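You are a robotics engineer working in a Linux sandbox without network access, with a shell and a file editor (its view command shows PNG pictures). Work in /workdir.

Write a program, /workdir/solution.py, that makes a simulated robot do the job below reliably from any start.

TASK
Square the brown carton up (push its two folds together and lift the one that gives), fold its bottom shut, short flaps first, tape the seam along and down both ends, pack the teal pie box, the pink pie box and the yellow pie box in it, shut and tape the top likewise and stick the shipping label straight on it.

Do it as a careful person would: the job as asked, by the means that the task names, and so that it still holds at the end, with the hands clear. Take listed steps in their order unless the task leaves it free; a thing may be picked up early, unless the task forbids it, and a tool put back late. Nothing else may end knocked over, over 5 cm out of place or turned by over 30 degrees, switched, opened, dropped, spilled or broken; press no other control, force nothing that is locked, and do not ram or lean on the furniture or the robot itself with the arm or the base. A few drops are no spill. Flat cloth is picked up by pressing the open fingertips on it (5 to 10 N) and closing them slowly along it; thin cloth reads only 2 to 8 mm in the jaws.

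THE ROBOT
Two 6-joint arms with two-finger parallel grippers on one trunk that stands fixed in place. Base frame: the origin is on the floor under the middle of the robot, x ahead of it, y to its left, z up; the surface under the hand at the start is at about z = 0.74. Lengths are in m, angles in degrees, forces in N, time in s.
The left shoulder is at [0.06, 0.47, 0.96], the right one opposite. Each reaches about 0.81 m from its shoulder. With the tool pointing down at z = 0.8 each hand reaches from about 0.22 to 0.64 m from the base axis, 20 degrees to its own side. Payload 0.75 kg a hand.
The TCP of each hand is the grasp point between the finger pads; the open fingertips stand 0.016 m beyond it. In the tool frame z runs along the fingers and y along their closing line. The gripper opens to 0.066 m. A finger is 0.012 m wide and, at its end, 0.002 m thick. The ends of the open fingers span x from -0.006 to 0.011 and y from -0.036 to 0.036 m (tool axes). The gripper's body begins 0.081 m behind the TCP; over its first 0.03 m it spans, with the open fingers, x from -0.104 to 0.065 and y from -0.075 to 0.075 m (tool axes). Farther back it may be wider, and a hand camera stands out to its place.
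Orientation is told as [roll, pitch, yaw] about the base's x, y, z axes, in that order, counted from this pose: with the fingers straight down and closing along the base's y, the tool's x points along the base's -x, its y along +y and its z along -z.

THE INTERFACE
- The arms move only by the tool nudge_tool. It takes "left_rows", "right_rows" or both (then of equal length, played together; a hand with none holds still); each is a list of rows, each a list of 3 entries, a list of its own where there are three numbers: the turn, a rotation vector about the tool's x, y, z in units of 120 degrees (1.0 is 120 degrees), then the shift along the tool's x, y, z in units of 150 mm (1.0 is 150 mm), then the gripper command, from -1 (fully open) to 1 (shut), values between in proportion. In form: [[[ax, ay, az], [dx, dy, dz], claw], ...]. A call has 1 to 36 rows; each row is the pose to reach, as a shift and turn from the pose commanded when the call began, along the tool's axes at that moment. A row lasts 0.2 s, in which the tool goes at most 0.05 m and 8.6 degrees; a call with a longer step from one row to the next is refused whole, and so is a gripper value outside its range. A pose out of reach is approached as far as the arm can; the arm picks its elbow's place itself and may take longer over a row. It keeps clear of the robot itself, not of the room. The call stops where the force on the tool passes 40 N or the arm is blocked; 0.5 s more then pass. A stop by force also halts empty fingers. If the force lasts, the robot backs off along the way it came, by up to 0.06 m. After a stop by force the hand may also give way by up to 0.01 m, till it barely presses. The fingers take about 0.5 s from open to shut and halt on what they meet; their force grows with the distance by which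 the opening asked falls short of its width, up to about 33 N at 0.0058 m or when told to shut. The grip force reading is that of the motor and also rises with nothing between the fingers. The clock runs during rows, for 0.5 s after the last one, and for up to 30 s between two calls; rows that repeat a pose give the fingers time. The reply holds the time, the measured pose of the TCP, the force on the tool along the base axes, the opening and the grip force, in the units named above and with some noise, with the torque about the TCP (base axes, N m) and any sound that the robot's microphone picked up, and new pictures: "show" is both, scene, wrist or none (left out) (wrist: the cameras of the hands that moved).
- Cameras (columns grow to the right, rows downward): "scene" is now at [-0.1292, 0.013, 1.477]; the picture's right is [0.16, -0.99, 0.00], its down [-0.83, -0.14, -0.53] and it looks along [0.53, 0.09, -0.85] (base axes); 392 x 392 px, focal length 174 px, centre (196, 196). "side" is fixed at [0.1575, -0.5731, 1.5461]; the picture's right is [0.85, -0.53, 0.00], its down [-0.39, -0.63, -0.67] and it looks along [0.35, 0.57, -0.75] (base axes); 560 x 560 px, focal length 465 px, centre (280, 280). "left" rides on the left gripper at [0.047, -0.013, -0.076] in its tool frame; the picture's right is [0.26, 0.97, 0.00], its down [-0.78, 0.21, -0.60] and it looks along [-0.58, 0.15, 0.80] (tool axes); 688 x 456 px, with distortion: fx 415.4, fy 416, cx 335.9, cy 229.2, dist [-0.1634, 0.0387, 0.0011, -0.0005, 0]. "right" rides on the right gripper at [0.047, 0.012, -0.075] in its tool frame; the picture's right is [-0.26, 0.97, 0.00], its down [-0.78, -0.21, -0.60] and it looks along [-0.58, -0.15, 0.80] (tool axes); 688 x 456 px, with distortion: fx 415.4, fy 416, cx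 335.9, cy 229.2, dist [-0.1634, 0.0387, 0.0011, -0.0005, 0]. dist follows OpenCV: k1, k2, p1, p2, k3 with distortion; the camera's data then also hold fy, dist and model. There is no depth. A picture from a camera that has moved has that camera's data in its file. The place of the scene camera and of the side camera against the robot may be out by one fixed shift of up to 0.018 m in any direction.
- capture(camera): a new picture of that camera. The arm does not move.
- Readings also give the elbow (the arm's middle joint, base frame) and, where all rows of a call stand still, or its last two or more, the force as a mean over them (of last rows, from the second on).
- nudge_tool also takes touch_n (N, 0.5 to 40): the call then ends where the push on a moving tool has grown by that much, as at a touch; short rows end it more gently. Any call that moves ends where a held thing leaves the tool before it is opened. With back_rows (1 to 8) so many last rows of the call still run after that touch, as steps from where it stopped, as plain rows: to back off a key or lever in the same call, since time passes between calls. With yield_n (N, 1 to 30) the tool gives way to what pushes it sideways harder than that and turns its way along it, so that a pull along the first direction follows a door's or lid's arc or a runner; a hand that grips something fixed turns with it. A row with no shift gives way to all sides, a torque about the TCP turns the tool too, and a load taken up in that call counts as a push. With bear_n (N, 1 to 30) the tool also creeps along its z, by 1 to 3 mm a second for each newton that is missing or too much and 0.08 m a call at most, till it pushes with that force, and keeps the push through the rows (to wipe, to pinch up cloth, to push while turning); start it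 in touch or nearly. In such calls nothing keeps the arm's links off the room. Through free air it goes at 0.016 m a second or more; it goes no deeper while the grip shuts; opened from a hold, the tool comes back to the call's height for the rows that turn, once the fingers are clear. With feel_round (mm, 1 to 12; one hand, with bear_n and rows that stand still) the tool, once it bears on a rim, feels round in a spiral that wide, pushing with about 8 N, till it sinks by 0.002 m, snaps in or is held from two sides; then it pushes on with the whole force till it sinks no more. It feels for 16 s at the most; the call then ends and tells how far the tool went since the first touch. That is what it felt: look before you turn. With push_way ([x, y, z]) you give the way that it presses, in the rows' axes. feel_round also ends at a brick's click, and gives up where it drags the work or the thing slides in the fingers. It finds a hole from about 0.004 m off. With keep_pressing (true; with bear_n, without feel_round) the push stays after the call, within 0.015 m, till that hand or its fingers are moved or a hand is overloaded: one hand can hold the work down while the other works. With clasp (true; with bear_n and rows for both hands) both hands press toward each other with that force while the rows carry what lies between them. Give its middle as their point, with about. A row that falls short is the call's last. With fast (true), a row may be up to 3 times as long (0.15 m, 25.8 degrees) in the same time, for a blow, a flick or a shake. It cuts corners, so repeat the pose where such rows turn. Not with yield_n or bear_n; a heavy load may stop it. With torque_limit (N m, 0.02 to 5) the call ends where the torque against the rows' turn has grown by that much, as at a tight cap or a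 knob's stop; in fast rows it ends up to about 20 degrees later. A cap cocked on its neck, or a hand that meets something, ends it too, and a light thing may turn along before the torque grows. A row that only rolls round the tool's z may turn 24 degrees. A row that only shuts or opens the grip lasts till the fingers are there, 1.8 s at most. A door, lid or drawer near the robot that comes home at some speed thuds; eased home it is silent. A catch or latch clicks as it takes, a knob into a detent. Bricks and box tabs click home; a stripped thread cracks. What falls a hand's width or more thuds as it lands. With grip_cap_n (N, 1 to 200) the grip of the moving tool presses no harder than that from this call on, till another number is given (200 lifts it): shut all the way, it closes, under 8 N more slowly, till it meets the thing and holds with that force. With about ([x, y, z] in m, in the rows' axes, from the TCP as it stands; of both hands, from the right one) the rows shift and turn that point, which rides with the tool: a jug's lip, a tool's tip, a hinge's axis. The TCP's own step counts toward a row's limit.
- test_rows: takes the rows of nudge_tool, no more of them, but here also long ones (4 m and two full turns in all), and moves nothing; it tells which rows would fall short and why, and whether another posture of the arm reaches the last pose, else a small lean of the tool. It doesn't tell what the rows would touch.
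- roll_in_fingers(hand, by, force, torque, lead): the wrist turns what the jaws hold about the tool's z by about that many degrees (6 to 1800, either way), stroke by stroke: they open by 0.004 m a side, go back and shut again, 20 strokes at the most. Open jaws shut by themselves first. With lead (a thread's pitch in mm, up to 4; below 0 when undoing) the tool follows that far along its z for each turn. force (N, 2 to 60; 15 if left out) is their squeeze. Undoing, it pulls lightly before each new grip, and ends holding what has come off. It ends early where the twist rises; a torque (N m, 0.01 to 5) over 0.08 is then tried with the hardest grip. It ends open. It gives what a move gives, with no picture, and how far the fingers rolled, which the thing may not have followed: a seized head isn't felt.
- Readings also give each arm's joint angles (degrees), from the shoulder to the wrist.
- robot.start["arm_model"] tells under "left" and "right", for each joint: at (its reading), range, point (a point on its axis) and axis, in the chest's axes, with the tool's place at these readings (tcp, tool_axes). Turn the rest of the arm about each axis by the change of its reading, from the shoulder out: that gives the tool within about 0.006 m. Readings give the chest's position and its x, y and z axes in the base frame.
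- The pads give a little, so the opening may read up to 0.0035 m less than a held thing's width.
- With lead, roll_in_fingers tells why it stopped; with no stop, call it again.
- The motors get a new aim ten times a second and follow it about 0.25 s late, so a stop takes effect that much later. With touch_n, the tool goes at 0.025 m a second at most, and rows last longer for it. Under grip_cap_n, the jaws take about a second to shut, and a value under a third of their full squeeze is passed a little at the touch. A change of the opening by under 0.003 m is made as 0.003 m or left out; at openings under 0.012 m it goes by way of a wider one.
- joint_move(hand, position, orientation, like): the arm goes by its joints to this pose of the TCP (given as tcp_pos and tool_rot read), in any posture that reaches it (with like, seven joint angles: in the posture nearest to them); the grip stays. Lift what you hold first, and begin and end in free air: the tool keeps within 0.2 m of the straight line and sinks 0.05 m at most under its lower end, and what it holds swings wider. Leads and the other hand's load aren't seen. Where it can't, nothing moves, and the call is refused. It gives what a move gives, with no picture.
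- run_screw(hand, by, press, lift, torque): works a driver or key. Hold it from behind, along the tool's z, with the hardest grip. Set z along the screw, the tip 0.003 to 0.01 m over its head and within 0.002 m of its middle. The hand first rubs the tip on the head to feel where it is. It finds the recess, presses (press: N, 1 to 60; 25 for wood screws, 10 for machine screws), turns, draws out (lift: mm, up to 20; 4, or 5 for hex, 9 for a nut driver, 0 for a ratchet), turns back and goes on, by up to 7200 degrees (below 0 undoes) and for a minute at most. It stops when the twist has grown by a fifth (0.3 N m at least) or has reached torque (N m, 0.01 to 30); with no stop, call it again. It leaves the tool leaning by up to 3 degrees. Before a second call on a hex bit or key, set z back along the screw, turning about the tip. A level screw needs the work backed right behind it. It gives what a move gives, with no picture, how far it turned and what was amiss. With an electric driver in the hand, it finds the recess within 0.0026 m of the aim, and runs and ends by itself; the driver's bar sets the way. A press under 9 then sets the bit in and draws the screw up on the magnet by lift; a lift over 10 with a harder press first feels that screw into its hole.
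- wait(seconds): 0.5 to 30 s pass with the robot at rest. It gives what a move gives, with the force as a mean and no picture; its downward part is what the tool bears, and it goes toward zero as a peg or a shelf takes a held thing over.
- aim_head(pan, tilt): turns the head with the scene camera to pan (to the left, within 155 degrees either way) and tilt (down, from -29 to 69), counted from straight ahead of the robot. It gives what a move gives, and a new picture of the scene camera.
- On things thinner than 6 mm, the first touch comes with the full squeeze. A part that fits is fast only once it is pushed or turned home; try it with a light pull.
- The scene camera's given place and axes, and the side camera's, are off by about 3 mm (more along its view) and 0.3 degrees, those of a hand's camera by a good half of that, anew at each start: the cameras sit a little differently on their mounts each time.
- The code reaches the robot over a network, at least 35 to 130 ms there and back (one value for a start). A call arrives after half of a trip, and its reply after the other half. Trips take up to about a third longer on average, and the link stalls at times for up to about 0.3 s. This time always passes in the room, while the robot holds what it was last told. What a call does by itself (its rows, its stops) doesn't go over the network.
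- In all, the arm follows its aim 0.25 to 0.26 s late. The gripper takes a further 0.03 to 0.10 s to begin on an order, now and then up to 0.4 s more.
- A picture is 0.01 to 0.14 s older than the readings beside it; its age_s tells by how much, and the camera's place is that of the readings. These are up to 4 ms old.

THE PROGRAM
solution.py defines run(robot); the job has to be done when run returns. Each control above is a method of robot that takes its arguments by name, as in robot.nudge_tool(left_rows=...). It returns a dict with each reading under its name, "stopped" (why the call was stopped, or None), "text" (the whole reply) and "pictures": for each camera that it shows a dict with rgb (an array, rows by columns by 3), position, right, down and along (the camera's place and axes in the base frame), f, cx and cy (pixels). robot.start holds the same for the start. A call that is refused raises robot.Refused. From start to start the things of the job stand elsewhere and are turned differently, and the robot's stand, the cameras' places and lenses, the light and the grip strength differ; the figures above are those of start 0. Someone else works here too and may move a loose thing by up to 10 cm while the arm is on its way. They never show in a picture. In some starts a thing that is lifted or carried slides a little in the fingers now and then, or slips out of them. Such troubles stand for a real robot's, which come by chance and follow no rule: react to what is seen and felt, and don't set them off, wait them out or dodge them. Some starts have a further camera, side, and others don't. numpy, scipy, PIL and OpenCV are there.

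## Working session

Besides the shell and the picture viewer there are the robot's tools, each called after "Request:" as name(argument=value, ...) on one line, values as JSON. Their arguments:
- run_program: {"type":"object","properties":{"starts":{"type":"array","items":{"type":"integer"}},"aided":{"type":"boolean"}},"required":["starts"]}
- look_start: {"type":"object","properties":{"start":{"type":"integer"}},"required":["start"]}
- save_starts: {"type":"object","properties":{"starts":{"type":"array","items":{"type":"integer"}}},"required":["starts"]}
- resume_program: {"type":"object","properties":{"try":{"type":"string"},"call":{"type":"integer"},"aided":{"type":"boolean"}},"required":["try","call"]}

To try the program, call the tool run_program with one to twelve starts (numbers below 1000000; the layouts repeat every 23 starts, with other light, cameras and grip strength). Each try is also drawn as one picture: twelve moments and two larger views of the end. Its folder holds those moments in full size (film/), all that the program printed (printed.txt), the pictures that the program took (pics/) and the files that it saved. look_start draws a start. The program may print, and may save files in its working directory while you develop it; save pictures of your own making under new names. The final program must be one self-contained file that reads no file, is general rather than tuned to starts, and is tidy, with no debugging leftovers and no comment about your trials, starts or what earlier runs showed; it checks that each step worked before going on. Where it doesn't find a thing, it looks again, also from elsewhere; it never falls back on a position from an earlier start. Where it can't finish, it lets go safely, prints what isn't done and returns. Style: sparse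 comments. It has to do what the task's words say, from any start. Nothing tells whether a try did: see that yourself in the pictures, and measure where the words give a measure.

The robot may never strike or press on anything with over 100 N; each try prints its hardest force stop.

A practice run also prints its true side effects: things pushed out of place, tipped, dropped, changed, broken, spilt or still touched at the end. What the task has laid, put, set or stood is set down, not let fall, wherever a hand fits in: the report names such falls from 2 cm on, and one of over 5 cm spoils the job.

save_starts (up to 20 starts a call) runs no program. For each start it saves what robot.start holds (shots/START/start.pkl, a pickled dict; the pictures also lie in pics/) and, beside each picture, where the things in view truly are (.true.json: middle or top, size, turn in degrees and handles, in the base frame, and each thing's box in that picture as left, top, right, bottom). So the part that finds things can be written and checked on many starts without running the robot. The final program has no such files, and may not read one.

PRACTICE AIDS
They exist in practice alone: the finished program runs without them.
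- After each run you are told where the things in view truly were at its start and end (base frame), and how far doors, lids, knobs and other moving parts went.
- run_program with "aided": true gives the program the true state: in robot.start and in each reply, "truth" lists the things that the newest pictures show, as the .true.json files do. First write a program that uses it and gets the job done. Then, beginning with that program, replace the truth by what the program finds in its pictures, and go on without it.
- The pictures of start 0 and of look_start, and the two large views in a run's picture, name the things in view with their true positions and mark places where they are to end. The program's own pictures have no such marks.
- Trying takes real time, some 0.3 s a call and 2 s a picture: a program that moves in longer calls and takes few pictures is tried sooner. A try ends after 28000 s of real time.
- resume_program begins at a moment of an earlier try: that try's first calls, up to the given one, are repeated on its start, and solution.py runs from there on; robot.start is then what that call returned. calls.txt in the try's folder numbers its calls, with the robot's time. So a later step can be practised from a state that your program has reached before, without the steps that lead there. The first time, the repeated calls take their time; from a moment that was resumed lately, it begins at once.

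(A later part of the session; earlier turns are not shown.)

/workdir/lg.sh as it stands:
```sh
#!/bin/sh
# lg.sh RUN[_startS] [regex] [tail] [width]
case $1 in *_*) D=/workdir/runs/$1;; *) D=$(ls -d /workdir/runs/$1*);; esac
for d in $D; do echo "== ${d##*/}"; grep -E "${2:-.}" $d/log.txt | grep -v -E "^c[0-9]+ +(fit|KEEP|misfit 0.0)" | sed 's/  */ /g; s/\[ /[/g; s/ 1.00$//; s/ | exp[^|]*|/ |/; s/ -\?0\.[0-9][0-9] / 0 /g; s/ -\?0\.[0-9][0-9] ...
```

```bash
cd /workdir && cat src/c_*.py src/f_*.py
```

```text
# ---------------------------------------------------------------- pictures

@dataclass(frozen=True)
class Tint:
    """A mix of the balanced colours, the share of the brightness from which it counts, and the widest print on it."""
    mix: tuple
    share: float
    fill: float = 0.0
    base: float = 0.0


BROWN = Tint((1, 0, -1), 0.08)
TAPE = Tint((1, -1, 0), 0.018)
RED = Tint((1, -0.5, -0.5), 0.17)
PAPER = Tint((-0.85, 0.15, 1.15), 0.08, 0.012)
WHITE = Tint((1, 1, 1), 0.15, 0.012, -1.5)
PIE_TINTS = {'teal': Tint((-1, 0.5, 0.5), 0.065, 0.05), 'pink': Tint((0.3, -1, 0.7), 0.04, 0.05),
             'yellow': Tint((-0.3, 1.3, -1), 0.1, 0.05)}


class View:
    """One picture and its camera."""

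    def __init__(self, name, picture, arms, reading=None):
        self.name, self.arms, self.reading = name, arms, reading
        self.rgb = picture['rgb']
        u, _, vt = np.linalg.svd(np.column_stack([picture['right'], picture['down'], picture['along']]))
        self.told = self.p, self.R = np.array(picture['position'], float), u @ vt
        self.f = np.array([picture['f'], picture.get('fy', picture['f'])])
        self.middle = np.array([picture['cx'], picture['cy']]) - 0.5
        self.lens = np.zeros(5) if picture.get('dist') is None else np.array(picture['dist'], float)
        self.size = np.array(self.rgb.shape[1::-1])
        self.hidden = np.zeros(self.rgb.shape[:2], np.float32)
        self.blur = 2.0 if name == 'scene' else 3.0

    def place(self, mount, hand=None):
        """Corrects the camera's pose for its mount and, on a hand, for the arm's calibration."""
        p, R = self.told
        if hand:
            (p0, R0), (p1, R1) = hand.nominal.pose(self.reading), hand.arm.pose(self.reading + hand.offset)
            p, R = p1 + R1 @ R0.T @ (p - p0), R1 @ R0.T @ R
        self.p, self.R = p + R @ mount[:3], R @ rot(mount[3:])

    @property
    def scale(self):
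        """Pixels to the metre on the table."""
        return self.f[0] * max(-self.R[2, 2], 0.6) / max(self.p[2] - TABLE - 0.02, 0.1)

    def distort(self, xy):
        k1, k2, p1, p2, k3 = self.lens
        x, y = xy[..., :1], xy[..., 1:]
        r2 = np.minimum(x * x + y * y, 2.0)
        skew = np.concatenate([2 * p1 * x * y + p2 * (r2 + 2 * x * x), p1 * (r2 + 2 * y * y) + 2 * p2 * x * y], -1)
        return (xy * (1 + r2 * (k1 + r2 * (k2 + r2 * k3))) + skew) * self.f + self.middle

    def depth(self, points):
        return (points - self.p) @ self.R[:, 2]

    def flat(self, points):
        local = (points - self.p) @ self.R
        return local[..., :2] / np.maximum(local[..., 2:], 1e-3)

    def pixel(self, points):
        return self.distort(self.flat(points))

    def on(self, pixels, z):
        """Where the pixels' rays meet the level z."""
        pixels = np.asarray(pixels, float)
        xy = (pixels - self.middle) / self.f
        for _ in range(10):
            xy = xy + (pixels - self.distort(xy)) / self.f
        rays = np.concatenate([xy, np.ones_like(xy[..., :1])], -1) @ self.R.T
        return self.p + rays * ((z - self.p[2]) / rays[..., 2:])

    def inside(self, pixels, margin=2):
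        return ((pixels > margin) & (pixels < self.size - 1 - margin)).all(-1)

    def screened(self, points, blocks):
        """Which of the points lie behind one of the blocks."""
        corners = np.array(blocks)
        inverse = np.linalg.inv(corners[:, [4, 2, 1]] - corners[:, :1])
        start = np.einsum('bi,bij->bj', self.p - corners[:, 0], inverse)
        crossings = np.array([[-start], [1 - start]]) / (np.einsum('ni,bij->nbj', points - self.p, inverse) + 1e-12)
        return (crossings.min(0).max(-1) < crossings.max(0).min(-1).clip(max=0.985)).any(1)

    def table_colours(self):
        pixels = self.pixel(grid(0.33, 0.66, -0.5, 0.35, 0.01) + Z * TABLE).reshape(-1, 2)
        pixels = pixels[self.inside(pixels)].astype(int)
        return self.rgb[pixels[:, 1], pixels[:, 0]]

    def balance(self, white):
        """Scales the table's colour to one and hides what is dark where the arms are."""
        self.colour = cv2.GaussianBlur(self.rgb.astype(np.float32), (0, 0), 0.25 * self.blur) / np.float32(white)
        self.light = self.colour.sum(-1) + 0.1
        arms = self.silhouette([part[self.depth(part) > 0.02] for part in self.arms if self.depth(part).max() > 0.03])
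        arms = grown(arms, self.f[0] * 0.035) & (self.light < 1.7) & (self.share(BROWN) < BROWN.share)
        self.hidden = grown(arms, self.blur - 1).astype(np.float32)

    def signal(self, tint):
        return self.colour @ np.float32(tint.mix) + tint.base

    def share(self, tint):
        return self.signal(tint) / self.light

    def stripe(self, tint, spot, normal, across):
        """Whether a spot on a face shows more of the tint than the face does on both sides of it."""
        along = np.cross(normal, across) * np.linspace(-0.003, 0.003, 5)[:, None]
        pixels = self.pixel(spot + along + across * np.array([-0.044, -0.04, -0.01, 0, 0.01, 0.04, 0.044])[:, None, None])
        if unit(self.p - spot) @ normal < 0.15 or not self.inside(pixels).all() or sample(self.hidden, pixels).any():
            return False
        shares = sample(self.share(tint), pixels)
        return shares[2:5].mean() - shares[[0, 1, 5, 6]].mean() > tint.share

    def area(self, tint, parts):
        """About how many square metres of the tint show within the parts' silhouette."""
        tinted = ~grown((self.share(tint) < tint.share) | (self.light < 0.6), 1)
        return (tinted * self.silhouette(parts)).sum() / self.scale ** 2

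    def silhouette(self, parts, scale=1):
        mask = np.zeros(self.size[::-1] * scale, np.uint8)
        for part in parts:
            pixels = ((self.pixel(part) + 0.5) * scale - 0.5) * 16
            cv2.fillConvexPoly(mask, cv2.convexHull(pixels.clip(-1e6, 1e6).astype(np.int32)), 1, shift=4)
        return mask

    def outline(self, parts):
        """Points on the outline of convex parts, as (corner, corner, share), with outward normals in pixels."""
        corners = np.concatenate(parts)
        xy = self.flat(corners) * self.f[0]
        samples, hulls, first = [], [], 0
        for part in parts:
            i = first + cv2.convexHull(xy[first:first + len(part)].astype(np.float32), returnPoints=False)[:, 0]
            j = np.roll(i, -1)
            normals = (xy[j] - xy[i])[:, ::-1] * [1, -1]
            normals /= np.linalg.norm(normals, axis=1, keepdims=True) + 1e-9
            hulls.append((normals, (normals * xy[i]).sum(1)))
            for a, b, normal in zip(i, j, normals):
                count = int(norm(corners[a] - corners[b]) / 0.007 + 0.4)
                samples += [(a, b, (k + 0.5) / count, *normal) for k in range(count)]
            first += len(part)
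        samples = np.array(samples)
        spots, normals = samples[:, :3], samples[:, 3:]
        at = self.flat(spot_points(corners, spots)) * self.f[0]

        def covered(by):
            return np.any([((at + normals * by) @ n.T < d).all(1) for n, d in hulls], axis=0)

        keep = covered(-self.blur) & ~covered(0.7) & ~covered(1.5 * self.blur) & (abs(at) < 1.2 * self.f[0]).all(1)
        keep &= self.inside(self.distort(at / self.f[0]), 2 * self.blur)
        along = normals[:, ::-1] * [-1, 1]
        along = self.distort((at + along) / self.f[0]) - self.distort(at / self.f[0])
        normals = along[:, ::-1] * [1, -1] / np.linalg.norm(along, axis=1, keepdims=True)
        return spots[keep], normals[keep]

    def edges(self, pixels, normals, span, tint):
        """Looks along the normals for where the tint ends: the pixels found, which were found, which could be."""
        half = int(2 * max(self.blur, span / 5))
        steps = np.arange(-int(2 * span) - half, int(2 * span) + half + 1) / 2
        lines = pixels[:, None] + normals[:, None] * steps[:, None]
        signal, light = sample(self.signal(tint), lines), sample(self.light, lines)
        blind = (sample(self.hidden, lines) > 0.3) | ~self.inside(lines)

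        def sides(values):
            total = np.cumsum(values, 1)
            mean = (total[:, half:] - total[:, :-half]) / half
            return mean[:, :-half] - values[:, half:-half] / half + values[:, :-2 * half] / half, mean[:, half:]

        (s_in, s_out), (l_in, l_out), unseen = sides(signal), sides(light), sum(sides(blind * 1.0)) > 1e-6
        inner, outer = s_in / l_in / tint.share, s_out / l_out / tint.share
        score = (np.minimum(inner, 2) - outer.clip(0)) * (inner > 1) * (outer < 0.6 * inner) * ~unseen
        best = (score * (1 - 0.3 * (steps[half:-half] / span) ** 2)).argmax(1)
        rows = np.arange(len(pixels))
        fall = (signal[:, :-1] - signal[:, 1:]).clip(0) ** 2 + 1e-12
        middles, at = steps[:-1] + 0.25, steps[half:-half][best]
        for width in (half / 2, self.blur / 2):
            weight = fall * np.exp(-0.5 * ((middles - at[:, None]) / width) ** 2) + 1e-30
            at = weight @ middles / weight.sum(1)
        return pixels + normals * at[:, None], score[rows, best] > 0.5, ~unseen[:, unseen.shape[1] // 2]


def grown(mask, by):
    return cv2.dilate(mask.astype(np.uint8), np.ones((2 * int(by) + 1,) * 2, np.uint8)) > 0


def grid(x0, x1, y0, y1, step):
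    x, y = np.meshgrid(np.arange(x0, x1, step), np.arange(y0, y1, step), indexing='ij')
    return np.stack([x, y, 0 * x], -1)


def sample(image, pixels):
    pixels = pixels.astype(np.float32)
    return cv2.remap(image, pixels[..., 0], pixels[..., 1], cv2.INTER_LINEAR, borderMode=cv2.BORDER_REPLICATE)


def spot_points(corners, spots):
    a, b = corners[spots[:, 0].astype(int)], corners[spots[:, 1].astype(int)]
    return a + (b - a) * spots[:, 2:]


def block(origin, axes, *spans):
    return origin + np.array([(a, b, c) for a in spans[0] for b in spans[1] for c in spans[2]]) @ np.array(axes)


def table_white(views):
    colours = np.concatenate([view.table_colours() for view in views]).astype(float)
    blue = colours[:, 2]
    return np.median(colours[(blue >= np.percentile(blue, 75)) & (blue <= np.percentile(blue, 95))], axis=0)


@dataclass
class Fit:
    values: np.ndarray
    doubt: np.ndarray
    match: float
    count: int


def fit(shape, guess, spread, views, tint, reaches=(0.02, 0.01, 0.005, 0.003), wobble=0.001):
    """Fits the parameters of shape(values), a list of convex parts, to the tint's edges in the views.

    reaches: how far to look for an edge, round by round. wobble: how far a camera's place may be off.
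    """
    guess, spread, n = np.array(guess, float), np.array(spread, float), len(guess)
    x = np.zeros(n + 2 * len(views))
    hessian, match, count = np.eye(len(x)), 0.0, 0
    for reach in reaches:
        parts, found, expected = shape(guess + x[:n] * spread), [], 0
        for k, view in enumerate(views):
            corners = np.concatenate(parts)
            if view.depth(corners).min() < 0.02:
                continue
            spots, normals = view.outline(parts)
            if len(spots) < 4:
                continue
            points = spot_points(corners, spots)
            scale = view.f[0] / np.median(view.depth(points))
            span = float(np.clip(reach * scale, 2, 90))
            shift = x[n + 2 * k:n + 2 * k + 2] * wobble * scale
            pixels, good, open_ = view.edges(view.pixel(points) + shift, normals, span, tint)
            expected += (good | open_).sum()
            if good.any():
                found.append((k, view, spots[good], normals[good], pixels[good], scale, max(0.6, span / 6)))
        if not found:
            return Fit(guess, spread, 0.0, 0)

        def misses(x):
            corners = np.concatenate(shape(guess + x[:n] * spread))
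            return np.concatenate([
                ((view.pixel(spot_points(corners, spots)) + x[n + 2 * k:n + 2 * k + 2] * wobble * scale - pixels)
                 * normals).sum(1) / noise for k, view, spots, normals, pixels, scale, noise in found])

        worth = np.concatenate([np.full(len(f[2]), min(1, 30 / len(f[2]))) for f in found])
        for _ in range(2):
            miss = misses(x)
            J = np.column_stack([(misses(x + 1e-3 * e) - miss) / 1e-3 for e in np.eye(len(x))])
            step = np.zeros(len(x))
            for tolerance in (8, 4, 2, 1.5, 1.5):
                weighted = J.T * (worth / (1 + ((miss + J @ step) / tolerance) ** 2))
                hessian = weighted @ J + np.eye(len(x))
                step = -np.linalg.solve(hessian, weighted @ miss + x)
            x = x + step
        count = int((abs(misses(x)) < 2).sum())
        match = count / max(expected, 1)
    return Fit(guess + x[:n] * spread, np.sqrt(np.diag(np.linalg.inv(hessian)))[:n] * spread, match, count)


def evidence(view, tint):
    """+1 where the tint shows and -1 where it doesn't."""
    votes = np.clip(2 * view.share(tint) / tint.share - 2, -1, 1)
    size = int(tint.fill * view.scale) // 2 * 2 + 1
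    votes = cv2.morphologyEx(votes, cv2.MORPH_CLOSE, np.ones((size, size), np.uint8))
    return np.where((view.hidden > 0) & (votes < 0), -0.3, votes).astype(np.float32)


def misfit(view, parts, tint):
    """The area where the tint and the parts' silhouette disagree, as a share of the silhouette."""
    inside, tinted, hidden = view.silhouette(parts) > 0, view.share(tint) > tint.share, view.hidden > 0
    slack = 0.004 * view.scale
    missing = ~grown(~inside, slack) & ~binary_fill_holes(inside & (tinted | hidden))
    extra = grown(inside, 0.025 * view.scale) & ~grown(inside, slack) & tinted & ~hidden
    return (missing.sum() + extra.sum()) / (inside.sum() + 1)


def search(view, votes, shape, places, reach, rim):
    """Slides shape(x, y, ...) over the votes from each of the places; returns the best score (to 1) and place."""
    results = []
    for place in places:
        place = np.array(place, float)
        for limit in (reach, 0.02):
            parts = shape(place)
            mask = view.silhouette(parts, 2)
            mask = cv2.resize(mask.astype(np.float32), tuple(view.size), interpolation=cv2.INTER_AREA)
            mask = 1.6 * mask - 0.6 * cv2.dilate(mask, np.ones((int(rim * view.scale + 1) * 2 + 1,) * 2, np.uint8))
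            x, y, w, h = cv2.boundingRect((mask != 0).astype(np.uint8))
            if w * h == 0:
                break
            centre = np.concatenate(parts).mean(0)
            m = int(limit * view.scale) + 1
            padded = cv2.copyMakeBorder(votes, m, m, m, m, cv2.BORDER_CONSTANT, value=-0.3)
            scores = cv2.matchTemplate(padded[y:y + h + 2 * m, x:x + w + 2 * m], mask[y:y + h, x:x + w], cv2.TM_CCORR)
            _, score, _, shift = cv2.minMaxLoc(scores)
            place[:2] += (view.on(view.pixel(centre) + shift - m, centre[2]) - centre)[:2].clip(-0.5, 0.5)
        else:
            results.append((score / abs(mask).sum(), place))
    return max(results, key=lambda result: result[0], default=(0, np.array(places[0], float)))


# ---------------------------------------------------------------- the robot in its room

def box(*spans):
    return block(ZERO, np.eye(3), *spans)


def gap(points, corners):
    """Signed distances from points to a block."""
    edges = corners[[4, 2, 1]] - corners[0]
    sizes = np.linalg.norm(edges, axis=1)
    local = (points - corners[0]) @ (edges / sizes[:, None]).T
    beyond = np.maximum(-local, local - sizes)
    return np.linalg.norm(beyond.clip(0), axis=-1) + beyond.max(-1).clip(max=0)


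def clearance(balls, blocks):
    centres, radii = balls
    return min((gap(centres, corners) - radii).min() for corners in blocks)


AWAY = {name: Aim(np.array([0.36, 0.45 * side, 1.08]), from_rpy(ZERO), 0.066) for name, side in zip(HANDS, (1, -1))}


class Bot(Mover):
    """Looks with the cameras and moves round the things that it knows of."""

    def __init__(self, robot):
        super().__init__(robot)
        self.head, self.white = np.zeros(6), {}
        self.edge = self.carton = self.before = self.gun = self.gun_home = self.label = None
        self.pies, self.packed = {}, []
        self.things = {'robot': [box((-0.5, 0.16), (-0.7, 0.7), (0, 0.825))],
                       'table': [box((0.18, 1.2), (-1, 1), (0, TABLE))],
                       'leaflet': [box((0.72, 1.2), (-0.45, 0.05), (0, 1.0))],
                       'unknown': [box((0.18, 1.2), (-1, 1), (0, 0.82))]}

    def snap(self, name):
        arms = self.left.bodies() + self.right.bodies()
        picture = self.robot.capture(camera=name)['pictures'][name]
        view = View(name, picture, arms, self.hands[name].reading if name in HANDS else None)
        self.place(view)
        return view

    def place(self, view):
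        hand = self.hands.get(view.name)
        view.place(hand.mount if hand else self.head, hand)

    def view(self, name):
        view = self.snap(name)
        view.balance(self.white[name])
        if name == 'scene':
            view.hidden[view.silhouette([box((self.edge, self.edge), (-1, 1), (TABLE - 0.25, TABLE))]) > 0] = 1
        return view

    def face(self, name, target, distance, turn=0, tilt=-20):
        """Points a hand's camera at the target, from as steeply above it as the hand can get."""
        hand = self.hands[name]
        for aim in (hand.viewing(target, turn, t, 0, distance) for t in range(tilt, 60, 6)):
            if hand.reaches(aim, 0.2) and self.room(hand, hand.posture(aim)) > 0.03:
                return self.travel(name, aim)
        raise Trouble('the %s hand cannot get a view' % name)

    def touch(self, depth=0.004, **aims):
        """Presses along each aim's force, and returns for each hand the step from its aim to the surface."""
        ways = {name: unit(aim.F) for name, aim in aims.items()}
        self.go(step=0.003, hold=1, **{name: aim.moved(ways[name] * depth) for name, aim in aims.items()})
        return [way * (way @ (self.hands[name].now.p - aims[name].p)) for name, way in ways.items()]

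    def withdraw(self, by=0.07, **shifts):
        """Takes the force off the hands, then moves each by its shift and lifts it."""
        self.go(**{name: self.hands[name].aim.pushing() for name in shifts})
        self.go(**{name: self.hands[name].aim.moved(shift) for name, shift in shifts.items()})
        self.go(**{name: self.hands[name].aim.up(by) for name in shifts})

    def release(self, name):
        """Lets go and lifts the hand off the work."""
        hand = self.hands[name]
        hand.carry()
        if self.room(hand, hand.q) < 0.03 or hand.F.any():
            free = hand.now.opened(min(0.066, max(hand.w, hand.width + 0.012)))
            for aim in (free, free.back(0.05), free.back(0.05).up(0.08)):
                with suppress(Trouble):
                    self.go(step=0.015, hold=1, **{name: aim})

    def obstacles(self, *but):
        blocks = [corners for name, thing in self.things.items() if name not in but for corners in thing]
        return blocks + (self.carton.parts() if self.carton and 'carton' not in but else [])

    def room(self, hand, q):
        """How far the arm in the posture q stays from everything."""
        centres, radii = balls = hand.balls(q)
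        others, sizes = (self.right if hand is self.left else self.left).balls()
        apart = np.linalg.norm(centres[::3, None] - others[::2], axis=-1) - radii[::3, None] - sizes[::2]
        return min(clearance(balls, self.obstacles()), apart.min() - 0.02)

    def travel(self, name, aim, then=()):
        """Goes to an aim through free air, in a posture that suits the aims that follow."""
        hand = self.hands[name]
        goal = hand.posture(aim, then)
        need(hand.arm.solve(aim.p, aim.R, goal)[1] > -1, 'the %s hand cannot reach its place' % name)

        def raised(q, by):
            p, R = hand.arm.pose(q)
            inward = unit((hand.arm.shoulder - p) * [1, 1, 0])
            options = [hand.arm.solve(p + by * (Z + share * inward), R, q)[0] for share in (0.4, 0.6, 0.8, 1)]
            return max(options, key=lambda q: min(q[2], 0.7))

        def margin(route):
            legs = zip([hand.q] + route, route)
            return min(self.room(hand, q) for a, b in legs for q in np.linspace(a, b, 2 + int(abs(b - a).max() / 0.1)))

        enough = min(0.03, self.room(hand, hand.q), self.room(hand, goal)) - 0.004
        routes = [[goal]]
        for by in (0.06, 0.12, 0.2):
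            first, last = raised(hand.q, by), raised(goal, by)
            routes += [[first, goal], [last, goal], [first, last, goal]]
        routes.append([first, hand.posture(AWAY[name]), last, goal])
        for q in next((route for route in routes if margin(route) > enough), None) or max(routes, key=margin):
            self.swing(hand, q, aim.w if q is goal else None)
        if hand.lost or abs(hand.q - hand.joints).max() > 0.04:
            self.jump(hand, goal)
        if aim.w is not None and aim.w != hand.w:
            self.grip(name, aim.w, 1)
```

```bash
cd /workdir && cat src/k_*.py src/l_*.py src/m_*.py
```

```text
# ---------------------------------------------------------------- turning back and packing

def turn_back(bot):
    """Lifts the carton between both hands and turns it on to its taped bottom."""
    if not bot.carton.inverted:
        return
    carton = bot.carton
    x, y, line = max(0.385, bot.edge + 0.075), -0.11, 100
    keys = [(carton.x, carton.y, TABLE + 0.11, carton.yaw - 28, 0, 30), (x, y, TABLE + 0.19, line, 0, 10),
            (x, y, TABLE + 0.19, line, -90, 0), (x, y, TABLE + 0.19, line, -180, -10),
            (x, y, TABLE + 0.11, line, -180, -35), (x, y, TABLE + 0.087, line, -180, -35)]
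    between_hands(bot, keys, Standing(x, y, line - 31, 180 - carton.corner, 0, 0, 0, 0, inverted=False))
    need(not bot.carton.inverted, 'the carton did not turn over')


def packing_place(bot):
    """Near the pie boxes, but with room for the hand that picks them."""
    nearest_pie = min(place[1] for place in bot.pies.values())
    return max(0.345, bot.edge + 0.045), np.clip(nearest_pie - 0.162, -0.056, -0.04), 0


def open_for_packing(bot):
    """Turns the carton across, and bends its right long flap outward to make room for the gripper."""
    find_pies(bot)
    goal = packing_place(bot)
    for _ in range(3):
        bot.carton = bot.carton.facing(0)
        if near_to(bot.carton, goal, (0.012, 0.012, 7)):
            break
        via = [(goal[0] + 0.01, min(goal[1], -0.1), 0)] if abs(bot.carton.yaw) > 15 else []
        slide(bot, goal, partial(flap_pinch, side=1, along=-0.078), via)
    carton = bot.carton
    if carton.flaps[FAR] > -33:
        bend_flap(bot, -97, -50)
        need(bot.carton.flaps[FAR] <= -33, 'the flap did not stay open')


def bend_flap(bot, to, rest):
    """The left hand holds the near flap while the right one bends the far flap to an angle and back to its rest."""
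    carton = bot.carton
    angles = [(carton.flaps[FAR],), (to,), (rest,)]
    path = sweep_of(lambda angle: flap_pinch(carton, 1, angle, -0.078), angles)
    pinch(bot, 'right', flap_pinch(carton, 1, along=-0.078), path)
    pinch(bot, 'left', flap_pinch(carton, -1, along=0.05, lean=-15), check=False)
    bot.follow(right=path, left=[bot.left.aim.pushing(-2 * Z)])
    bot.carton = carton.with_flaps(far=rest)
    for name in HANDS:
        let_go(bot, name)
    look(bot, *HANDS)


def pie_hold(centre, yaw, tilt=0.0, lean=7, w=0.0):
    """The jaws across a pie box, the camera toward yaw; tilt turns the box about its length."""
    axes = about(heading(yaw), tilt)
    return tip(centre + axes @ (0.003 * Z - 0.003 * heading(yaw)), axes @ leaning(lean, yaw + 180, True), w)


def holds_pie(bot):
    return bot.left.w == 0 and 0.042 < bot.left.width < 0.052


def sight_pie(bot, colour):
    """Looks at a pie box from close above, and returns the heading of the camera that suits taking it."""
    for _ in range(3):
        place = bot.pies[colour]
        centre = np.r_[place[:2], PIE_LEVEL]

        def merit(yaw):
            aim = pie_hold(centre, yaw, w=0.066)
            free = clearance(bot.left.balls(bot.left.posture(aim)), bot.obstacles('table', 'feeder', *PIES))
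            return min(free, 0.012) + 0.1 * min(bot.left.ease([aim]), 0.2) - abs(nearest(yaw, 90) - 90) / 1e5

        yaw = max((place[2], place[2] + 180), key=merit)
        above = pie_hold(centre + 0.12 * Z + 0.04 * heading(yaw), yaw, lean=-8, w=0.066)
        bot.travel('left', above, [pie_hold(centre, yaw)])
        if colour not in note_pies(bot, place, 0.16):
            find_pies(bot)
        elif norm(bot.pies[colour][:2] - place[:2]) < 0.02:
            return yaw
    raise Trouble('the %s pie box was not seen from close by' % colour)


def round_pie(bot, colour, toward):
    """The open fingers on either side of a pie box, set off and tilted as far as its neighbours require."""
    place = bot.pies[colour]
    centre, yaw = np.r_[place[:2], PIE_LEVEL], nearest(place[2], toward, 180)
    loose = [bot.things[name][0] for name in PIES if name in bot.things]
    firm = bot.obstacles('table', *PIES) + bot.things[colour]

    def grasp(tilt, shift, w):
        return pie_hold(centre + heading(yaw + 90) * shift, yaw, tilt, w=w)

    def merit(how):
        points = gripper_points(grasp(*how))
        return min(clearance((points + 0.013 * Z, 0), loose), clearance((points, 0), firm)) - abs(how[0]) / 1e4

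    return grasp(*max(product(range(-15, 16, 5), np.linspace(-0.008, 0.008, 9), (0.054, 0.06, 0.066)), key=merit))


def take_pie(bot, colour):
    toward = sight_pie(bot, colour)
    bot.go(hold=1, left=round_pie(bot, colour, toward).up(0.04).opened(0.066))
    closer = fit(pie_parts, bot.pies[colour], (0.004, 0.004, 2), [bot.view('left')], PIE_TINTS[colour], (0.005, 0.003, 0.002))
    need(closer.match > 0.4, 'the %s pie box has been moved' % colour)
    bot.pies[colour], bot.things[colour] = closer.values, pie_parts(closer.values)
    aim = round_pie(bot, colour, toward)
    bot.go(hold=1, left=aim.back(0.026))
    bot.settle('left', tries=2)
    bot.go(step=0.008, hold=1, left=aim)
    bot.settle('left', within=0.002, tries=2, limit=0.008)
    bot.grip('left', 0, 5, grip_cap_n=6)
    need(holds_pie(bot), 'the fingers missed the %s pie box' % colour)
    bot.left.carry(1.0, (bot.things.pop(colour)[0] - aim.p) @ aim.R)
    return bot.left.aim


def in_carton(carton, along, far, height, tilt, lean, w=0.0):
    """The left hand's aim for a pie box whose middle is at that height over the table."""
    centre = carton.at(along, far) * [1, 1, 0] + Z * (TABLE + height)
    return pie_hold(centre, carton.yaw + 90, tilt, lean, w)


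def way_in(along, height, tilt):
    return [(0, -0.1, 0.215, 0, 18), (0, -0.005, 0.215, 0, 18), (0, 0.004, 0.19, 0, 16), (along, 0.005, 0.12, tilt, 7),
            (along, 0.005, height, tilt, 7)]


def part_pies(bot):
    """Pushes the two boxes in the carton toward its ends."""
    inside, way = partial(in_carton, bot.carton), way_in(-0.004, 0.022, 0)
    bot.travel('left', inside(*way[1]), [inside(*key) for key in way[1:]])
    still_there(bot)
    bot.follow(left=sweep_of(inside, way[1:]))
    bot.settle('left', within=0.003)
    bot.follow(left=[inside(*way[-1], w) for w in np.linspace(0.02, 0.066, 7)])
    for along in (0.013, -0.013, 0):
        bot.go(step=0.005, hold=1, left=inside(along, *way[-1][1:], 0.066))
    bot.follow(left=sweep_of(partial(inside, w=0.04), way[::-1]))


def pack_pie(bot, colour):
    along, height, tilt = ((0.05, 0.0335, -18), (-0.05, 0.0335, 18), (0, 0.0225, 0))[len(bot.packed)]
    inside, way = partial(in_carton, bot.carton), way_in(along, height + 0.02, tilt)
    taken = take_pie(bot, colour)
    try:
        bot.go(step=0.012, left=taken.up(0.04))
        bot.go(left=taken.up(0.17))
        still_there(bot)
        bot.travel('left', inside(*way[0]), [inside(*key) for key in way])
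        bot.follow(left=sweep_of(inside, way[:4]))
        bot.settle('left')
        bot.go(step=0.02, left=inside(*way[4]))
        bot.settle('left')
        bot.go(step=0.007, hold=1, left=inside(along, 0.005, height, tilt, 7))
        need(holds_pie(bot), 'the %s pie box slipped out of the fingers' % colour)
    except Trouble:
        put_pie_back(bot, taken)
        raise
    bot.left.carry()
    bot.grip('left', 0.057)
    bot.follow(left=sweep_of(partial(inside, w=0.057), way[::-1]))


def put_pie_back(bot, taken):
    hand = bot.left
    bot.go(step=0.02, left=hand.aim.up(max(0, TABLE + 0.22 - hand.tip[2])))
    if holds_pie(bot):
        bot.go(left=taken.up(0.2))
        bot.go(left=taken.up(0.03))
        bot.go(step=0.007, hold=1, left=taken.up(0.002))


def look_inside(bot):
    views, carton = look(bot, *HANDS)[1:], bot.carton
    floor = block(carton.at(0, 0, -HEIGHT), (carton.a, carton.far, Z), (-0.1, 0.1), (-0.07, 0.07), (0, 0.05))
    bot.packed = [colour for colour, tint in PIE_TINTS.items() if sum(view.area(tint, [floor]) for view in views) > 3e-4]


def pack_pies(bot):
    for _ in range(5):
        look_inside(bot)
        if len(bot.packed) == len(PIES):
            return
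        open_for_packing(bot)
        if len(bot.packed) == 2:
            part_pies(bot)
        pack_pie(bot, next(colour for colour in PIES if colour not in bot.packed))
    raise Trouble('the pie boxes are not all in the carton')


def ready_top(bot):
    """Bends the opened flap back, and turns the carton to where it is shut."""
    carton = bot.carton.facing(0)
    if min(carton.flaps[FAR], carton.flaps[NEAR]) < -25:
        look(bot, *HANDS)
        bot.carton = bot.carton.facing(0)
        bend_flap(bot, 17, -6)
    bot.carton = bot.carton.facing(WORK[2] - 180)
    if not near_to(bot.carton, (*WORK[:2], WORK[2] - 180), (0.03, 0.03, 12)):
        slide(bot, (*WORK[:2], WORK[2] - 180), partial(flap_pinch, side=1), [(bot.carton.x + 0.015, -0.1, bot.carton.yaw)])
    bring_to_work(bot)


# ---------------------------------------------------------------- the label

LABEL_OFF = 0.035


def label_hold(spot, yaw, skew, droop, w=0.0):
    """The jaws over and under the label's free end; skew turns the hand aside from the label's length."""
    return tip(spot, about(Z, yaw) @ about(Y, droop) @ leaning(70, skew, flip=-1), w)


def take_label(bot):
    """Lifts the label off its feeder by its free end; returns the skew of the hold."""
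    find_label(bot)
    hand, yaw = bot.left, bot.label[2]

    def taking(skew, into, height=0.0, w=0.0):
        return label_hold(np.r_[bot.label[:2], LABEL_LEVEL + height] + heading(yaw) * into, yaw, skew, 0, w)

    def merit(skew):
        postures = [hand.posture(taking(skew, into)) for into in (-0.04, 0.014)]
        free = min(clearance(hand.balls(q), bot.carton.parts()) for q in postures)
        return min(hand.arm.room(postures[1]).min(), 0.12) + 10 * min(free, 0.015)

    skew = max((0, -8, 8, -16, -24), key=merit)
    at = partial(taking, skew)
    bot.travel('left', at(-0.04, 0.06, 0.03), [at(0), label_hold(bot.carton.top, bot.carton.yaw + 180, skew, 8)])
    bot.go(left=at(-0.03, 0, 0.03))
    bot.go(step=0.01, left=at(0.014, 0, 0.03))
    bot.settle('left')
    bot.grip('left', 0, 3, grip_cap_n=200)
    bot.follow(left=sweep_of(at, [(0.014, 0), (0.016, 0.015), (0.014, 0.04), (0.005, 0.08), (-0.05, 0.15)], 0.008))
    return skew


def press_label(bot, along, far, force=4):
    """Lifts two fingertips and presses them on the label; wiping would drag the carton."""
    def fingers(height, down=0.0):
        return tip(bot.carton.at(along, far, height), leaning(35, bot.carton.yaw, True), 0.04, -down * Z)

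    if bot.right.F.any():
        bot.go(right=bot.right.aim.pushing().up(0.018))
    else:
        bot.travel('right', fingers(0.05))
    bot.go(right=fingers(0.018))
    bot.touch(right=fingers(0.004, force))


def lay_label(bot, skew):
    """Lays the label along the far flap, hanging end first, and lets go once that end is pressed on."""
    def laying(along, height, w=0.0):
        return label_hold(bot.carton.at(along, LABEL_OFF, height), bot.carton.yaw + 180, skew, 8, w)

    aside = bot.left.aim
    bot.left.carry(0, box((-0.038, 0.038), (-0.035, 0.035), (0, 0.115)))
    for _ in range(3):
        look(bot, 'right')
        bot.travel('left', laying(0.03, 0.12))
        with suppress(Trouble):
            still_there(bot)
            break
        bot.travel('left', aside)
    bot.left.carry()
    keys = [(0.022, 0.09), (0.024, 0.068), (0.034, 0.045), (0.041, 0.025), (0.043, 0.009)]
    bot.go(left=laying(*keys[0]))
    bot.settle('left')
    bot.follow(left=sweep_of(laying, keys, 0.006))
    press_label(bot, -0.04, LABEL_OFF)
    press_label(bot, -0.015, LABEL_OFF, 6)
    bot.go(hold=1, left=laying(0.043, 0.011, 0.006))
    bot.go(step=0.008, left=laying(0.085, 0.012, 0.006))
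    bot.go(left=laying(0.15, 0.08, 0.03))
    bot.withdraw(0.04, right=0.02 * Z)


def label_on_top(bot):
    """The label's middle (along, far) and its turn on the carton, or None."""
    views = look(bot, *HANDS)
    carton = bot.carton
    ahead = int(carton.yaw) - 180
    kind = Kind('label', lambda values: label_parts((*values, carton.top[2] + BOARD / 2)), PAPER, range(ahead - 30, ahead + 31, 10))
    place = find(views[1], kind, carton.top, 0.11)
    if place is None:
        return None
    middle = np.r_[place[:2], 0] + heading(place[2]) * LABEL_LENGTH / 2 - carton.top
    return middle @ carton.a, middle @ carton.far, nearest(place[2] - carton.yaw, 0, 180)


def stick_label(bot):
    place = label_on_top(bot)
    if place is None:
        lay_label(bot, take_label(bot))
        place = label_on_top(bot)
    need(place is not None, 'the label is not on the carton')
    bot.travel('left', AWAY['left'])
    for along in np.linspace(-0.047, 0.047, 6):
        press_label(bot, place[0] + along, min(place[1], 0.045))
    bot.withdraw(0.04, right=0.02 * Z)
    place = label_on_top(bot)
    need(place is not None and abs(place[2]) < 8, 'the label is not straight')


# ---------------------------------------------------------------- the job

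def retreat(bot):
    for _ in range(3):
        if bot.gun_home is not None and holds_gun(bot):
            with suppress(Trouble):
                return_gun(bot)
    for name in HANDS:
        bot.release(name)


def attempt(bot, steps, tries=5):
    """Runs the steps, which skip what is already done; after trouble it looks afresh and starts over."""
    for count in range(tries):
        try:
            if count and bot.gun is not None:
                look(bot, *HANDS)
            for step in steps:
                step(bot)
            return True
        except Trouble as trouble:
            print('Trouble: %s.' % trouble)
            retreat(bot)
    return False


def phases():
    return {'find the things': [calibrate, find_things],
            'square the carton up, shut and tape its bottom':
                [square_up, turn_over, fold_bottom_shorts, bring_to_work, shut_and_tape],
            'stand the carton on its bottom': [turn_back],
            'pack the pie boxes': [pack_pies],
            'shut and tape the top': [ready_top, fold_top_shorts, bring_to_work, shut_and_tape],
            'stick the label on': [bring_to_work, stick_label]}


def work(bot, undone):
    for what, steps in list(undone.items()):
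        if not attempt(bot, steps):
            break
        del undone[what]
    for name in HANDS:
        with suppress(Trouble):
            bot.travel(name, AWAY[name])
    print('Not done: %s.' % '; '.join(undone) if undone else 'The carton is packed, taped and labelled.')


def run(robot):
    work(Bot(robot), phases())
```

```bash
cd /workdir && cat dev/hooks.py | head -120; cat dev/lib.py | head -70; ./lg.sh 078_start4 . 400 150 | awk '{n=substr($1,2)+0; if (n>=380 && n<=500) print}' | head -70
```

```text
# ======================= DEV HOOKS =======================
import pickle, time, glob, os, traceback
np.set_printoptions(precision=4, suppress=True, linewidth=200)
DRY = globals().get('DRY', False)
_LOG = open('log.txt', 'w'); _CALLS = open('moves.txt', 'w')
FRESH = set(); QUIET = [0]; SCORES = []; LASTFIT = [None]; NC = [0]; LAST = [None]; TRUTH = {}; T0 = time.time(); TAG = ['start']
def log(*a): print('c%d' % NC[0], *a, file=_LOG, flush=True)
class Spy:
    def __init__(s, r): s.r = r; s.start = r.start; s.Refused = r.Refused
    def __getattr__(s, k):
        def f(**a):
            try: rep = getattr(s.r, k)(**a)
            except s.r.Refused as e: NC[0] += 1; log('REFUSED', k, e); raise
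            NC[0] += 1; LAST[0] = rep
            if k == 'nudge_tool' and TAG[0] != 'calibrate' and not DRY: print(NC[0], [f.lineno for f in traceback.extract_stack()[-7:-1] if f.name not in ('call', 'send', 'run', 'follow', 'go')], *['%s %s F%s w%.4f q%s' % (h[0], rep[h + '_tcp_pos'], rep[h + '_wrist_force'], rep[h + '_width'], ','.join('%.0f' % x for x in np.delete(rep[h + '_joint angles'], 2))) for h in HANDS if h + '_rows' in a], file=_CALLS, flush=True)
            if rep.get('stopped'): log('STOP', rep['stopped'])
            extra = [l for l in rep['text'].split('\n') if l and not l.startswith(('left', 'right', 'chest', 'head', 't:', 'pictures', 'stop'))]
            if extra and k != 'capture': log('  TEXT', [e[:150] for e in extra])
            if k == 'capture':
                T = {}
                for t in rep.get('truth', []): T.setdefault(t['name'].replace('brown carton', 'C').strip(), []).append(t)
                al=getattr(BOTS[0],'align',None)
                for t in sum(T.values(),[]) if al else []:
                    if 'centre' in t: t['centre']=about(Z,al[1])@(t['centre']-al[0])+al[2]
                    if 'yaw' in t: t['yaw']+=al[1]
                TRUTH.update(T); FRESH.update(T); s.seen = T
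            return rep
        return f
_snap = Bot.snap
BOTS = [None]
def snap(self, name):
    BOTS[0] = self
    v = _snap(self, name)
    if not DRY:
        os.makedirs('v', exist_ok=True); d = dict(v.__dict__); d['rgb'] = cv2.imencode('.png', v.rgb)[1]; d.pop('hidden')
        pickle.dump(dict(view=d, truth=self.robot.seen, white=self.white, carton=self.carton and self.carton.values), open('v/%04d_%s_%s.pkl' % (NC[0], TAG[0], name), 'wb'))
    return v
Bot.snap = snap
def pack_state(o):
    if isinstance(o, (Hand, Arm, Lying, Standing, View)) or type(o).__name__ in ('Grip',): return ('@', type(o).__name__, pack_state(o.__dict__))
    if isinstance(o, dict): return {k: pack_state(v) for k, v in o.items()}
    return o
def unpack_state(o):
    if isinstance(o, tuple) and len(o) == 3 and isinstance(o[0], str) and o[0] == '@':
        c = globals()[o[1]]; x = c.__new__(c); x.__dict__.update(unpack_state(o[2])); return x
    if isinstance(o, dict): return {k: unpack_state(v) for k, v in o.items()}
    return o
def keep(bot, name):
    if name == 'calibrate' and 'C' in TRUTH: t = TRUTH['C'][0]; bot.align = np.r_[t['centre'][:2], 0], bot.carton.yaw - t['yaw'], np.r_[bot.carton.values[:2], 0]
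    log('KEEP', name, 'real %.0f' % (time.time() - T0))
    pickle.dump((NC[0], pack_state({k: v for k, v in bot.__dict__.items() if k not in ('robot', 'left', 'right')})), open(name + '.state', 'wb'))
def restore(robot, run, name):
    n, d = pickle.load(open(glob.glob('/workdir/runs/%s*/%s.state' % (run, name))[0], 'rb')); NC[0] = n
    bot = Bot.__new__(Bot); bot.__dict__.update(unpack_state(d)); bot.left, bot.right = bot.hands['left'], bot.hands['right']; bot.robot = robot
    return bot
_fit = fit
def fit(shape, guess, spread, views, *a, **k):
    t = time.time(); f = _fit(shape, guess, spread, views, *a, **k)
    LASTFIT[0] = f
    QUIET[0] or log('  FIT', ''.join(v.name[0] for v in views), f.values[:8].round(4), 'sd', f.doubt[:8].round(4) if len(guess) < 9 else '', 'm%.2f n %d %.1fs' % (f.match, f.count, time.time() - t)); return f
def true_carton(bot):
    """(x, y, yaw, corner, flaps) as the truth has it, in the terms of bot.carton."""
    T = {k[1:].strip(): v[0] for k, v in TRUTH.items() if k[0] == 'C' and k in FRESH}
    walls = [T[k]['now'] for k in ('left wall', 'right wall') if k in T] or [180 - T[k]['now'] for k in ('back wall',) if k in T]
    if not walls: return None
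    th = np.mean(walls); e = np.array([-cos(th), sin(th), 0]); A, B = [], []
    M = {'': -0.0765 * e, 'back wall': 0.0765 * e, 'left wall': X * 0.1067, 'right wall': -X * 0.1067}
    for k, m in M.items():
        if k in T: A.append(m); B.append(T[k]['centre'])
        for end, sg in (('top', 1), ('bottom', -1)):
            f = (k.split()[0] if k else 'front') + ' %s flap' % end
            if f in T:
                an = T[f]['now']; lg = k in ('', 'back wall'); n = unit(m * Y) if lg else np.sign(m[0]) * np.array([sin(th), cos(th), 0])
                A.append(m + Z * sg * ((0.0505 if lg else 0.0465) + 0.038 * cos(an)) - n * 0.038 * sin(an)); B.append(T[f]['centre'])
    if len(A) < 4: return None
    A, B = np.array(A), np.array(B); R = Rotation.align_vectors(B - B.mean(0), A - A.mean(0))[0].as_matrix(); c = B.mean(0) - R @ A.mean(0)
    fl = lambda w, end: T.get('%s %s flap' % (w, end), {}).get('now', np.nan)
    if abs(R[2, 2]) < 0.9: p = c + R @ M['']; return np.r_[p[:2], nearest(bearing(-R[:, 0]), -90), th, R[2, 1]]
    end = 'bottom' if R[2, 2] < 0 else 'top'; inv = R[2, 2] < 0
    s = Standing(*c[:2], bearing(R[:, 0]), th if inv else 180 - th, *[fl(w, end) for w in (('back', 'front') if inv else ('front', 'back')) + ('left', 'right')], inverted=inv)
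    return np.r_[s.facing(bot.carton.yaw).values, abs(R[2, 2])]
def short(v): return None if v is None else ' '.join('%.0f' % (x * (1000 if i < 2 else 1)) if abs(x) > 1 or i < 2 or x == 0 else '%.2f' % x for i, x in enumerate(v))
_look = look; _refit = refit; _misfit = misfit; _find = find; _touch = Bot.touch; _need = need
def refit(views, guess):
    QUIET[0] = 1; s, c = _refit(views, guess); QUIET[0] = 0; SCORES.append('%.2f' % s); return s, c
def look(bot, *n, **k):
    SCORES.clear(); FRESH.clear(); old = bot.carton.values
    try: return _look(bot, *n, **k)
    finally: log('look', TAG[0], 's' + ','.join(SCORES), '| exp', short(old), '| got', short(bot.carton.values), '| true', DRY or short(true_carton(bot)))
_shifted = shifted
def shifted(*a):
    m = _shifted(*a); m > 0.002 and log('  shifted %.3f' % m); return m
def find(view, kind, *a):
    QUIET[0] = 1; r = _find(view, kind, *a); QUIET[0] = 0; t = None
    if kind is GUN and 'red tape gun' in FRESH: e = TRUTH['red tape gun'][0]; t = np.r_[(e['centre'] + about(Z, e['yaw']) @ [.1425, -.05, 0])[:2], e['yaw']]
    if kind is LABEL and 'shipping label' in FRESH: e = TRUTH['shipping label'][0]; t = np.r_[(e['centre'] - heading(e['yaw'] + 90) * 0.057)[:2], e['yaw'] + 90]
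    if 'pie' in kind.name and 'pie box' in FRESH and r is not None: e = min(TRUTH['pie box'], key=lambda e: norm(r[:2] - e['centre'][:2])); t = np.r_[e['centre'][:2], nearest(e['yaw'], r[2], 180)]
    log('find', kind.name, short(r), 'm%.2f' % LASTFIT[0].match, '| err', None if t is None or r is None else short(r - t)); return r
def touch(self, *a, **k):
    r = _touch(self, *a, **k); log('  touch', {n[0]: round(float(o @ unit(k[n].F)) * 1e3, 1) for n, o in zip(k, r)}); return r
Bot.touch = touch
_taped = taped; _look_inside = look_inside; _return_gun = return_gun
def taped(bot):
    r = _taped(bot); log('taped', r); return r
def look_inside(bot):
    _look_inside(bot); C = bot.carton
    log('inside', bot.packed, [[int(1e3 * (t['centre'] - C.at(0, 0, -HEIGHT)) @ e) for e in (C.a, C.far, Z)] for t in TRUTH.get('pie box', []) if not DRY and norm((t['centre'] - C.top)[:2]) < .12])
def return_gun(bot, *a):
    import sys; e = sys.exc_info()[1]
    if e: log('GUN TROUBLE', str(e)[:100])
    _return_gun(bot, *a)
_lot = label_on_top
def label_on_top(bot):
    r = _lot(bot); C = bot.carton; t = TRUTH.get('shipping label', [None])[0]
    r and log('on top', short(r), '| true', t and not DRY and short([(t['centre'] - C.top) @ C.a, (t['centre'] - C.top) @ C.far, nearest(t['yaw'] + 90 - C.yaw, 0, 180)])); return r
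import sys,glob,pickle,os,time
sys.path.insert(0,'/workdir/dev'); from truths import truths
for _f in sorted(glob.glob('/workdir/src/*.py')): exec(compile(open(_f).read(),_f,'exec'))
np.set_printoptions(precision=4,suppress=True,linewidth=200)
def shot(s):
    st=pickle.load(open('/workdir/shots/%d/start.pkl'%s,'rb')); hs=[Hand(h,st) for h in HANDS]; v=View('scene',st['pictures']['scene'])
    sp=[h.spheres() for h in hs]; v.balance(table_white([v]),np.concatenate([a for a,_ in sp]),np.concatenate([r for _,r in sp])); return st,v
def draw(v,parts=None,tint=BROWN,k=1,span=None,crop=None,gain=1.2):
    im=np.clip(v.rgb[...,::-1]*gain,0,255).astype(np.uint8); im[v.hidden>0.5,0]=120
    im=cv2.resize(im,None,fx=k,fy=k,interpolation=cv2.INTER_CUBIC); P=lambda p:tuple(int(round(((c+0.5)*k-0.5)*16)) for c in p)
    if parts is not None and v.depth(np.concatenate(parts)).min()>0.02:
        sp,n=v.outline(parts)
        if len(sp):
            px=v.pixel(spot_points(np.concatenate(parts),sp)); m,g,o=v.edges(px,n,span or v.blur*1.5,tint)
            for a,b,c,d in zip(px,m,g,o):
                cv2.circle(im,P(a),20,(0,255,0) if c else (0,0,255) if d else (255,255,0),-1,cv2.LINE_AA,4)
                if c: cv2.line(im,P(a),P(b),(255,0,255),1,cv2.LINE_AA,4)
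    if crop is not None:
        c=v.pixel(crop[0]); x,y=int(c[0]*k),int(c[1]*k); w,h=crop[1]; im=cv2.copyMakeBorder(im,h,h,w,w,0)[y+h//2:y+h//2+h,x+w//2:x+w//2+w]
    return im
def sheet(I,cols,f='/tmp/m.png',names=None):
    h=max(i.shape[0] for i in I); w=max(i.shape[1] for i in I); I=[cv2.copyMakeBorder(i,0,h-i.shape[0],0,w-i.shape[1],0) for i in I]
    for i,n in zip(I,names or []): cv2.putText(i,str(n),(3,14),0,.5,(0,255,255))
    I+=[I[0]*0]*(-len(I)%cols); cv2.imwrite(f,np.vstack([np.hstack(I[k:k+cols]) for k in range(0,len(I),cols)]))

def load(run,pat=''):
    V=[]
    for f in sorted(glob.glob('/workdir/runs/%s/v/*%s*.pkl'%(run,pat))):
        d=pickle.load(open(f,'rb')); v=View.__new__(View); v.__dict__.update(d['view']); v.rgb=cv2.imdecode(v.rgb,1); v.hidden=np.zeros(v.rgb.shape[:2],np.float32); v.truth=d['truth']; v.file=os.path.basename(f); v.carton=d['carton']; v.white=d['white']
        if not hasattr(v,'arms'):
            b=state(run,'cal'); v.arms=[]
            if v.name in HANDS: h=b.hands[v.name]; h.reading=v.reading; b.place(v); v.arms=h.bodies()
        if v.name in v.white: v.balance(v.white[v.name])
        if v.name=='scene' and os.path.exists('/workdir/runs/%s/calibrate.state'%run):
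            e=state(run,'calibrate').edge; v.hidden[v.silhouette([box((e,e),(-1,1),(TABLE-.25,TABLE))])>0]=1
        V.append(v)
    return V
def unpack_state(o):
    if isinstance(o, tuple) and len(o) == 3 and isinstance(o[0], str) and o[0] == '@':
        c = globals()[o[1]]; x = c.__new__(c); x.__dict__.update(unpack_state(o[2])); return x
    if isinstance(o, dict): return {k: unpack_state(v) for k, v in o.items()}
    return o
def state(run,name):
    n,d=pickle.load(open('/workdir/runs/%s/%s.state'%(run,name),'rb')); bot=Bot.__new__(Bot); bot.__dict__.update(unpack_state(d)); bot.left,bot.right=bot.hands['left'],bot.hands['right']
    import copy
    for h in bot.hands.values():
        if not hasattr(h,'nominal'): h.arm.base=np.eye(3); h.nominal=copy.deepcopy(h.arm)
    return bot
def resid(v,parts,tint=BROWN,span=3):
    sp,n=v.outline(parts); px=v.pixel(spot_points(np.concatenate(parts),sp)); m,g,o=v.edges(px,n,span,tint); r=((m-px)*n).sum(1); return r[g],g.sum(),(g|o).sum()
c388 look open_for_packing s0.90 | got 346 -55 0 92 -46 -6 14 0 | true 346 -57 0 92 -46 -6 14 -0
c390 find teal pie box 455 271 -4 m1.00 | err 4 0 -0.17
c390 find pink pie box 445 191 -5 m0.50 | err 0 -0 -0.96
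c390 find yellow pie box None m0.00 | err None
c392 FIT l [0.4491 0.2721 -6.6339] sd [0.001 0.0009 0.2789] m0.56 n 18 0.0s
c416 look open_for_packing s0.76,0.91 | got 382 -58 -3 92 -46 -6 28 0 | true 383 -59 -3 92 -46 -6 29 -1
c416 inside ['teal'] [[9, 11, 22]]
c418 find pink pie box 448 190 -4 m0.97 | err 3 -1 -0.39
c418 find yellow pie box 442 102 -4 m0.47 | err 2 -10 -0.04
c433 look open_for_packing s0.88 | got 348 -58 0 92 -46 -6 30 0 | true 348 -59 0 92 -46 -6 29 -1
c435 find pink pie box 448 191 -4 m1.00 | err 3 -0 -0.24
c435 find yellow pie box None m0.52 | err None
c437 FIT l [0.4466 0.1908 -4.1126] sd [0.0008 0.0008 0.2669] m1.00 n 31 0.0s
c463 look open_for_packing s0.90 | got 352 -57 0 92 -46 -6 30 0 | true 352 -59 0 92 -46 -6 29 -1
c463 inside ['teal', 'pink'] [[12, 11, 22], [-58, 3, 23]]
c465 find yellow pie box 441 102 -4 m0.61 | err 1 -9 -0.26
c468 TROUBLE open_for_packing a hand met something on its way [2142, 2090]
c481 look open_for_packing s0.91 | got 372 -63 -3 92 -46 -6 34 0 | true 372 -64 -2 92 -46 -6 32 -2
c486 look pack_pies s0.92 | got 372 -63 -3 92 -46 -6 32 0 | true 372 -64 -2 92 -46 -6 32 -2
c486 inside ['teal', 'pink'] [[11, 10, 22], [-62, 3, 23]]
c488 find yellow pie box 441 102 -4 m0.62 | err 1 -9 -0.24
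```

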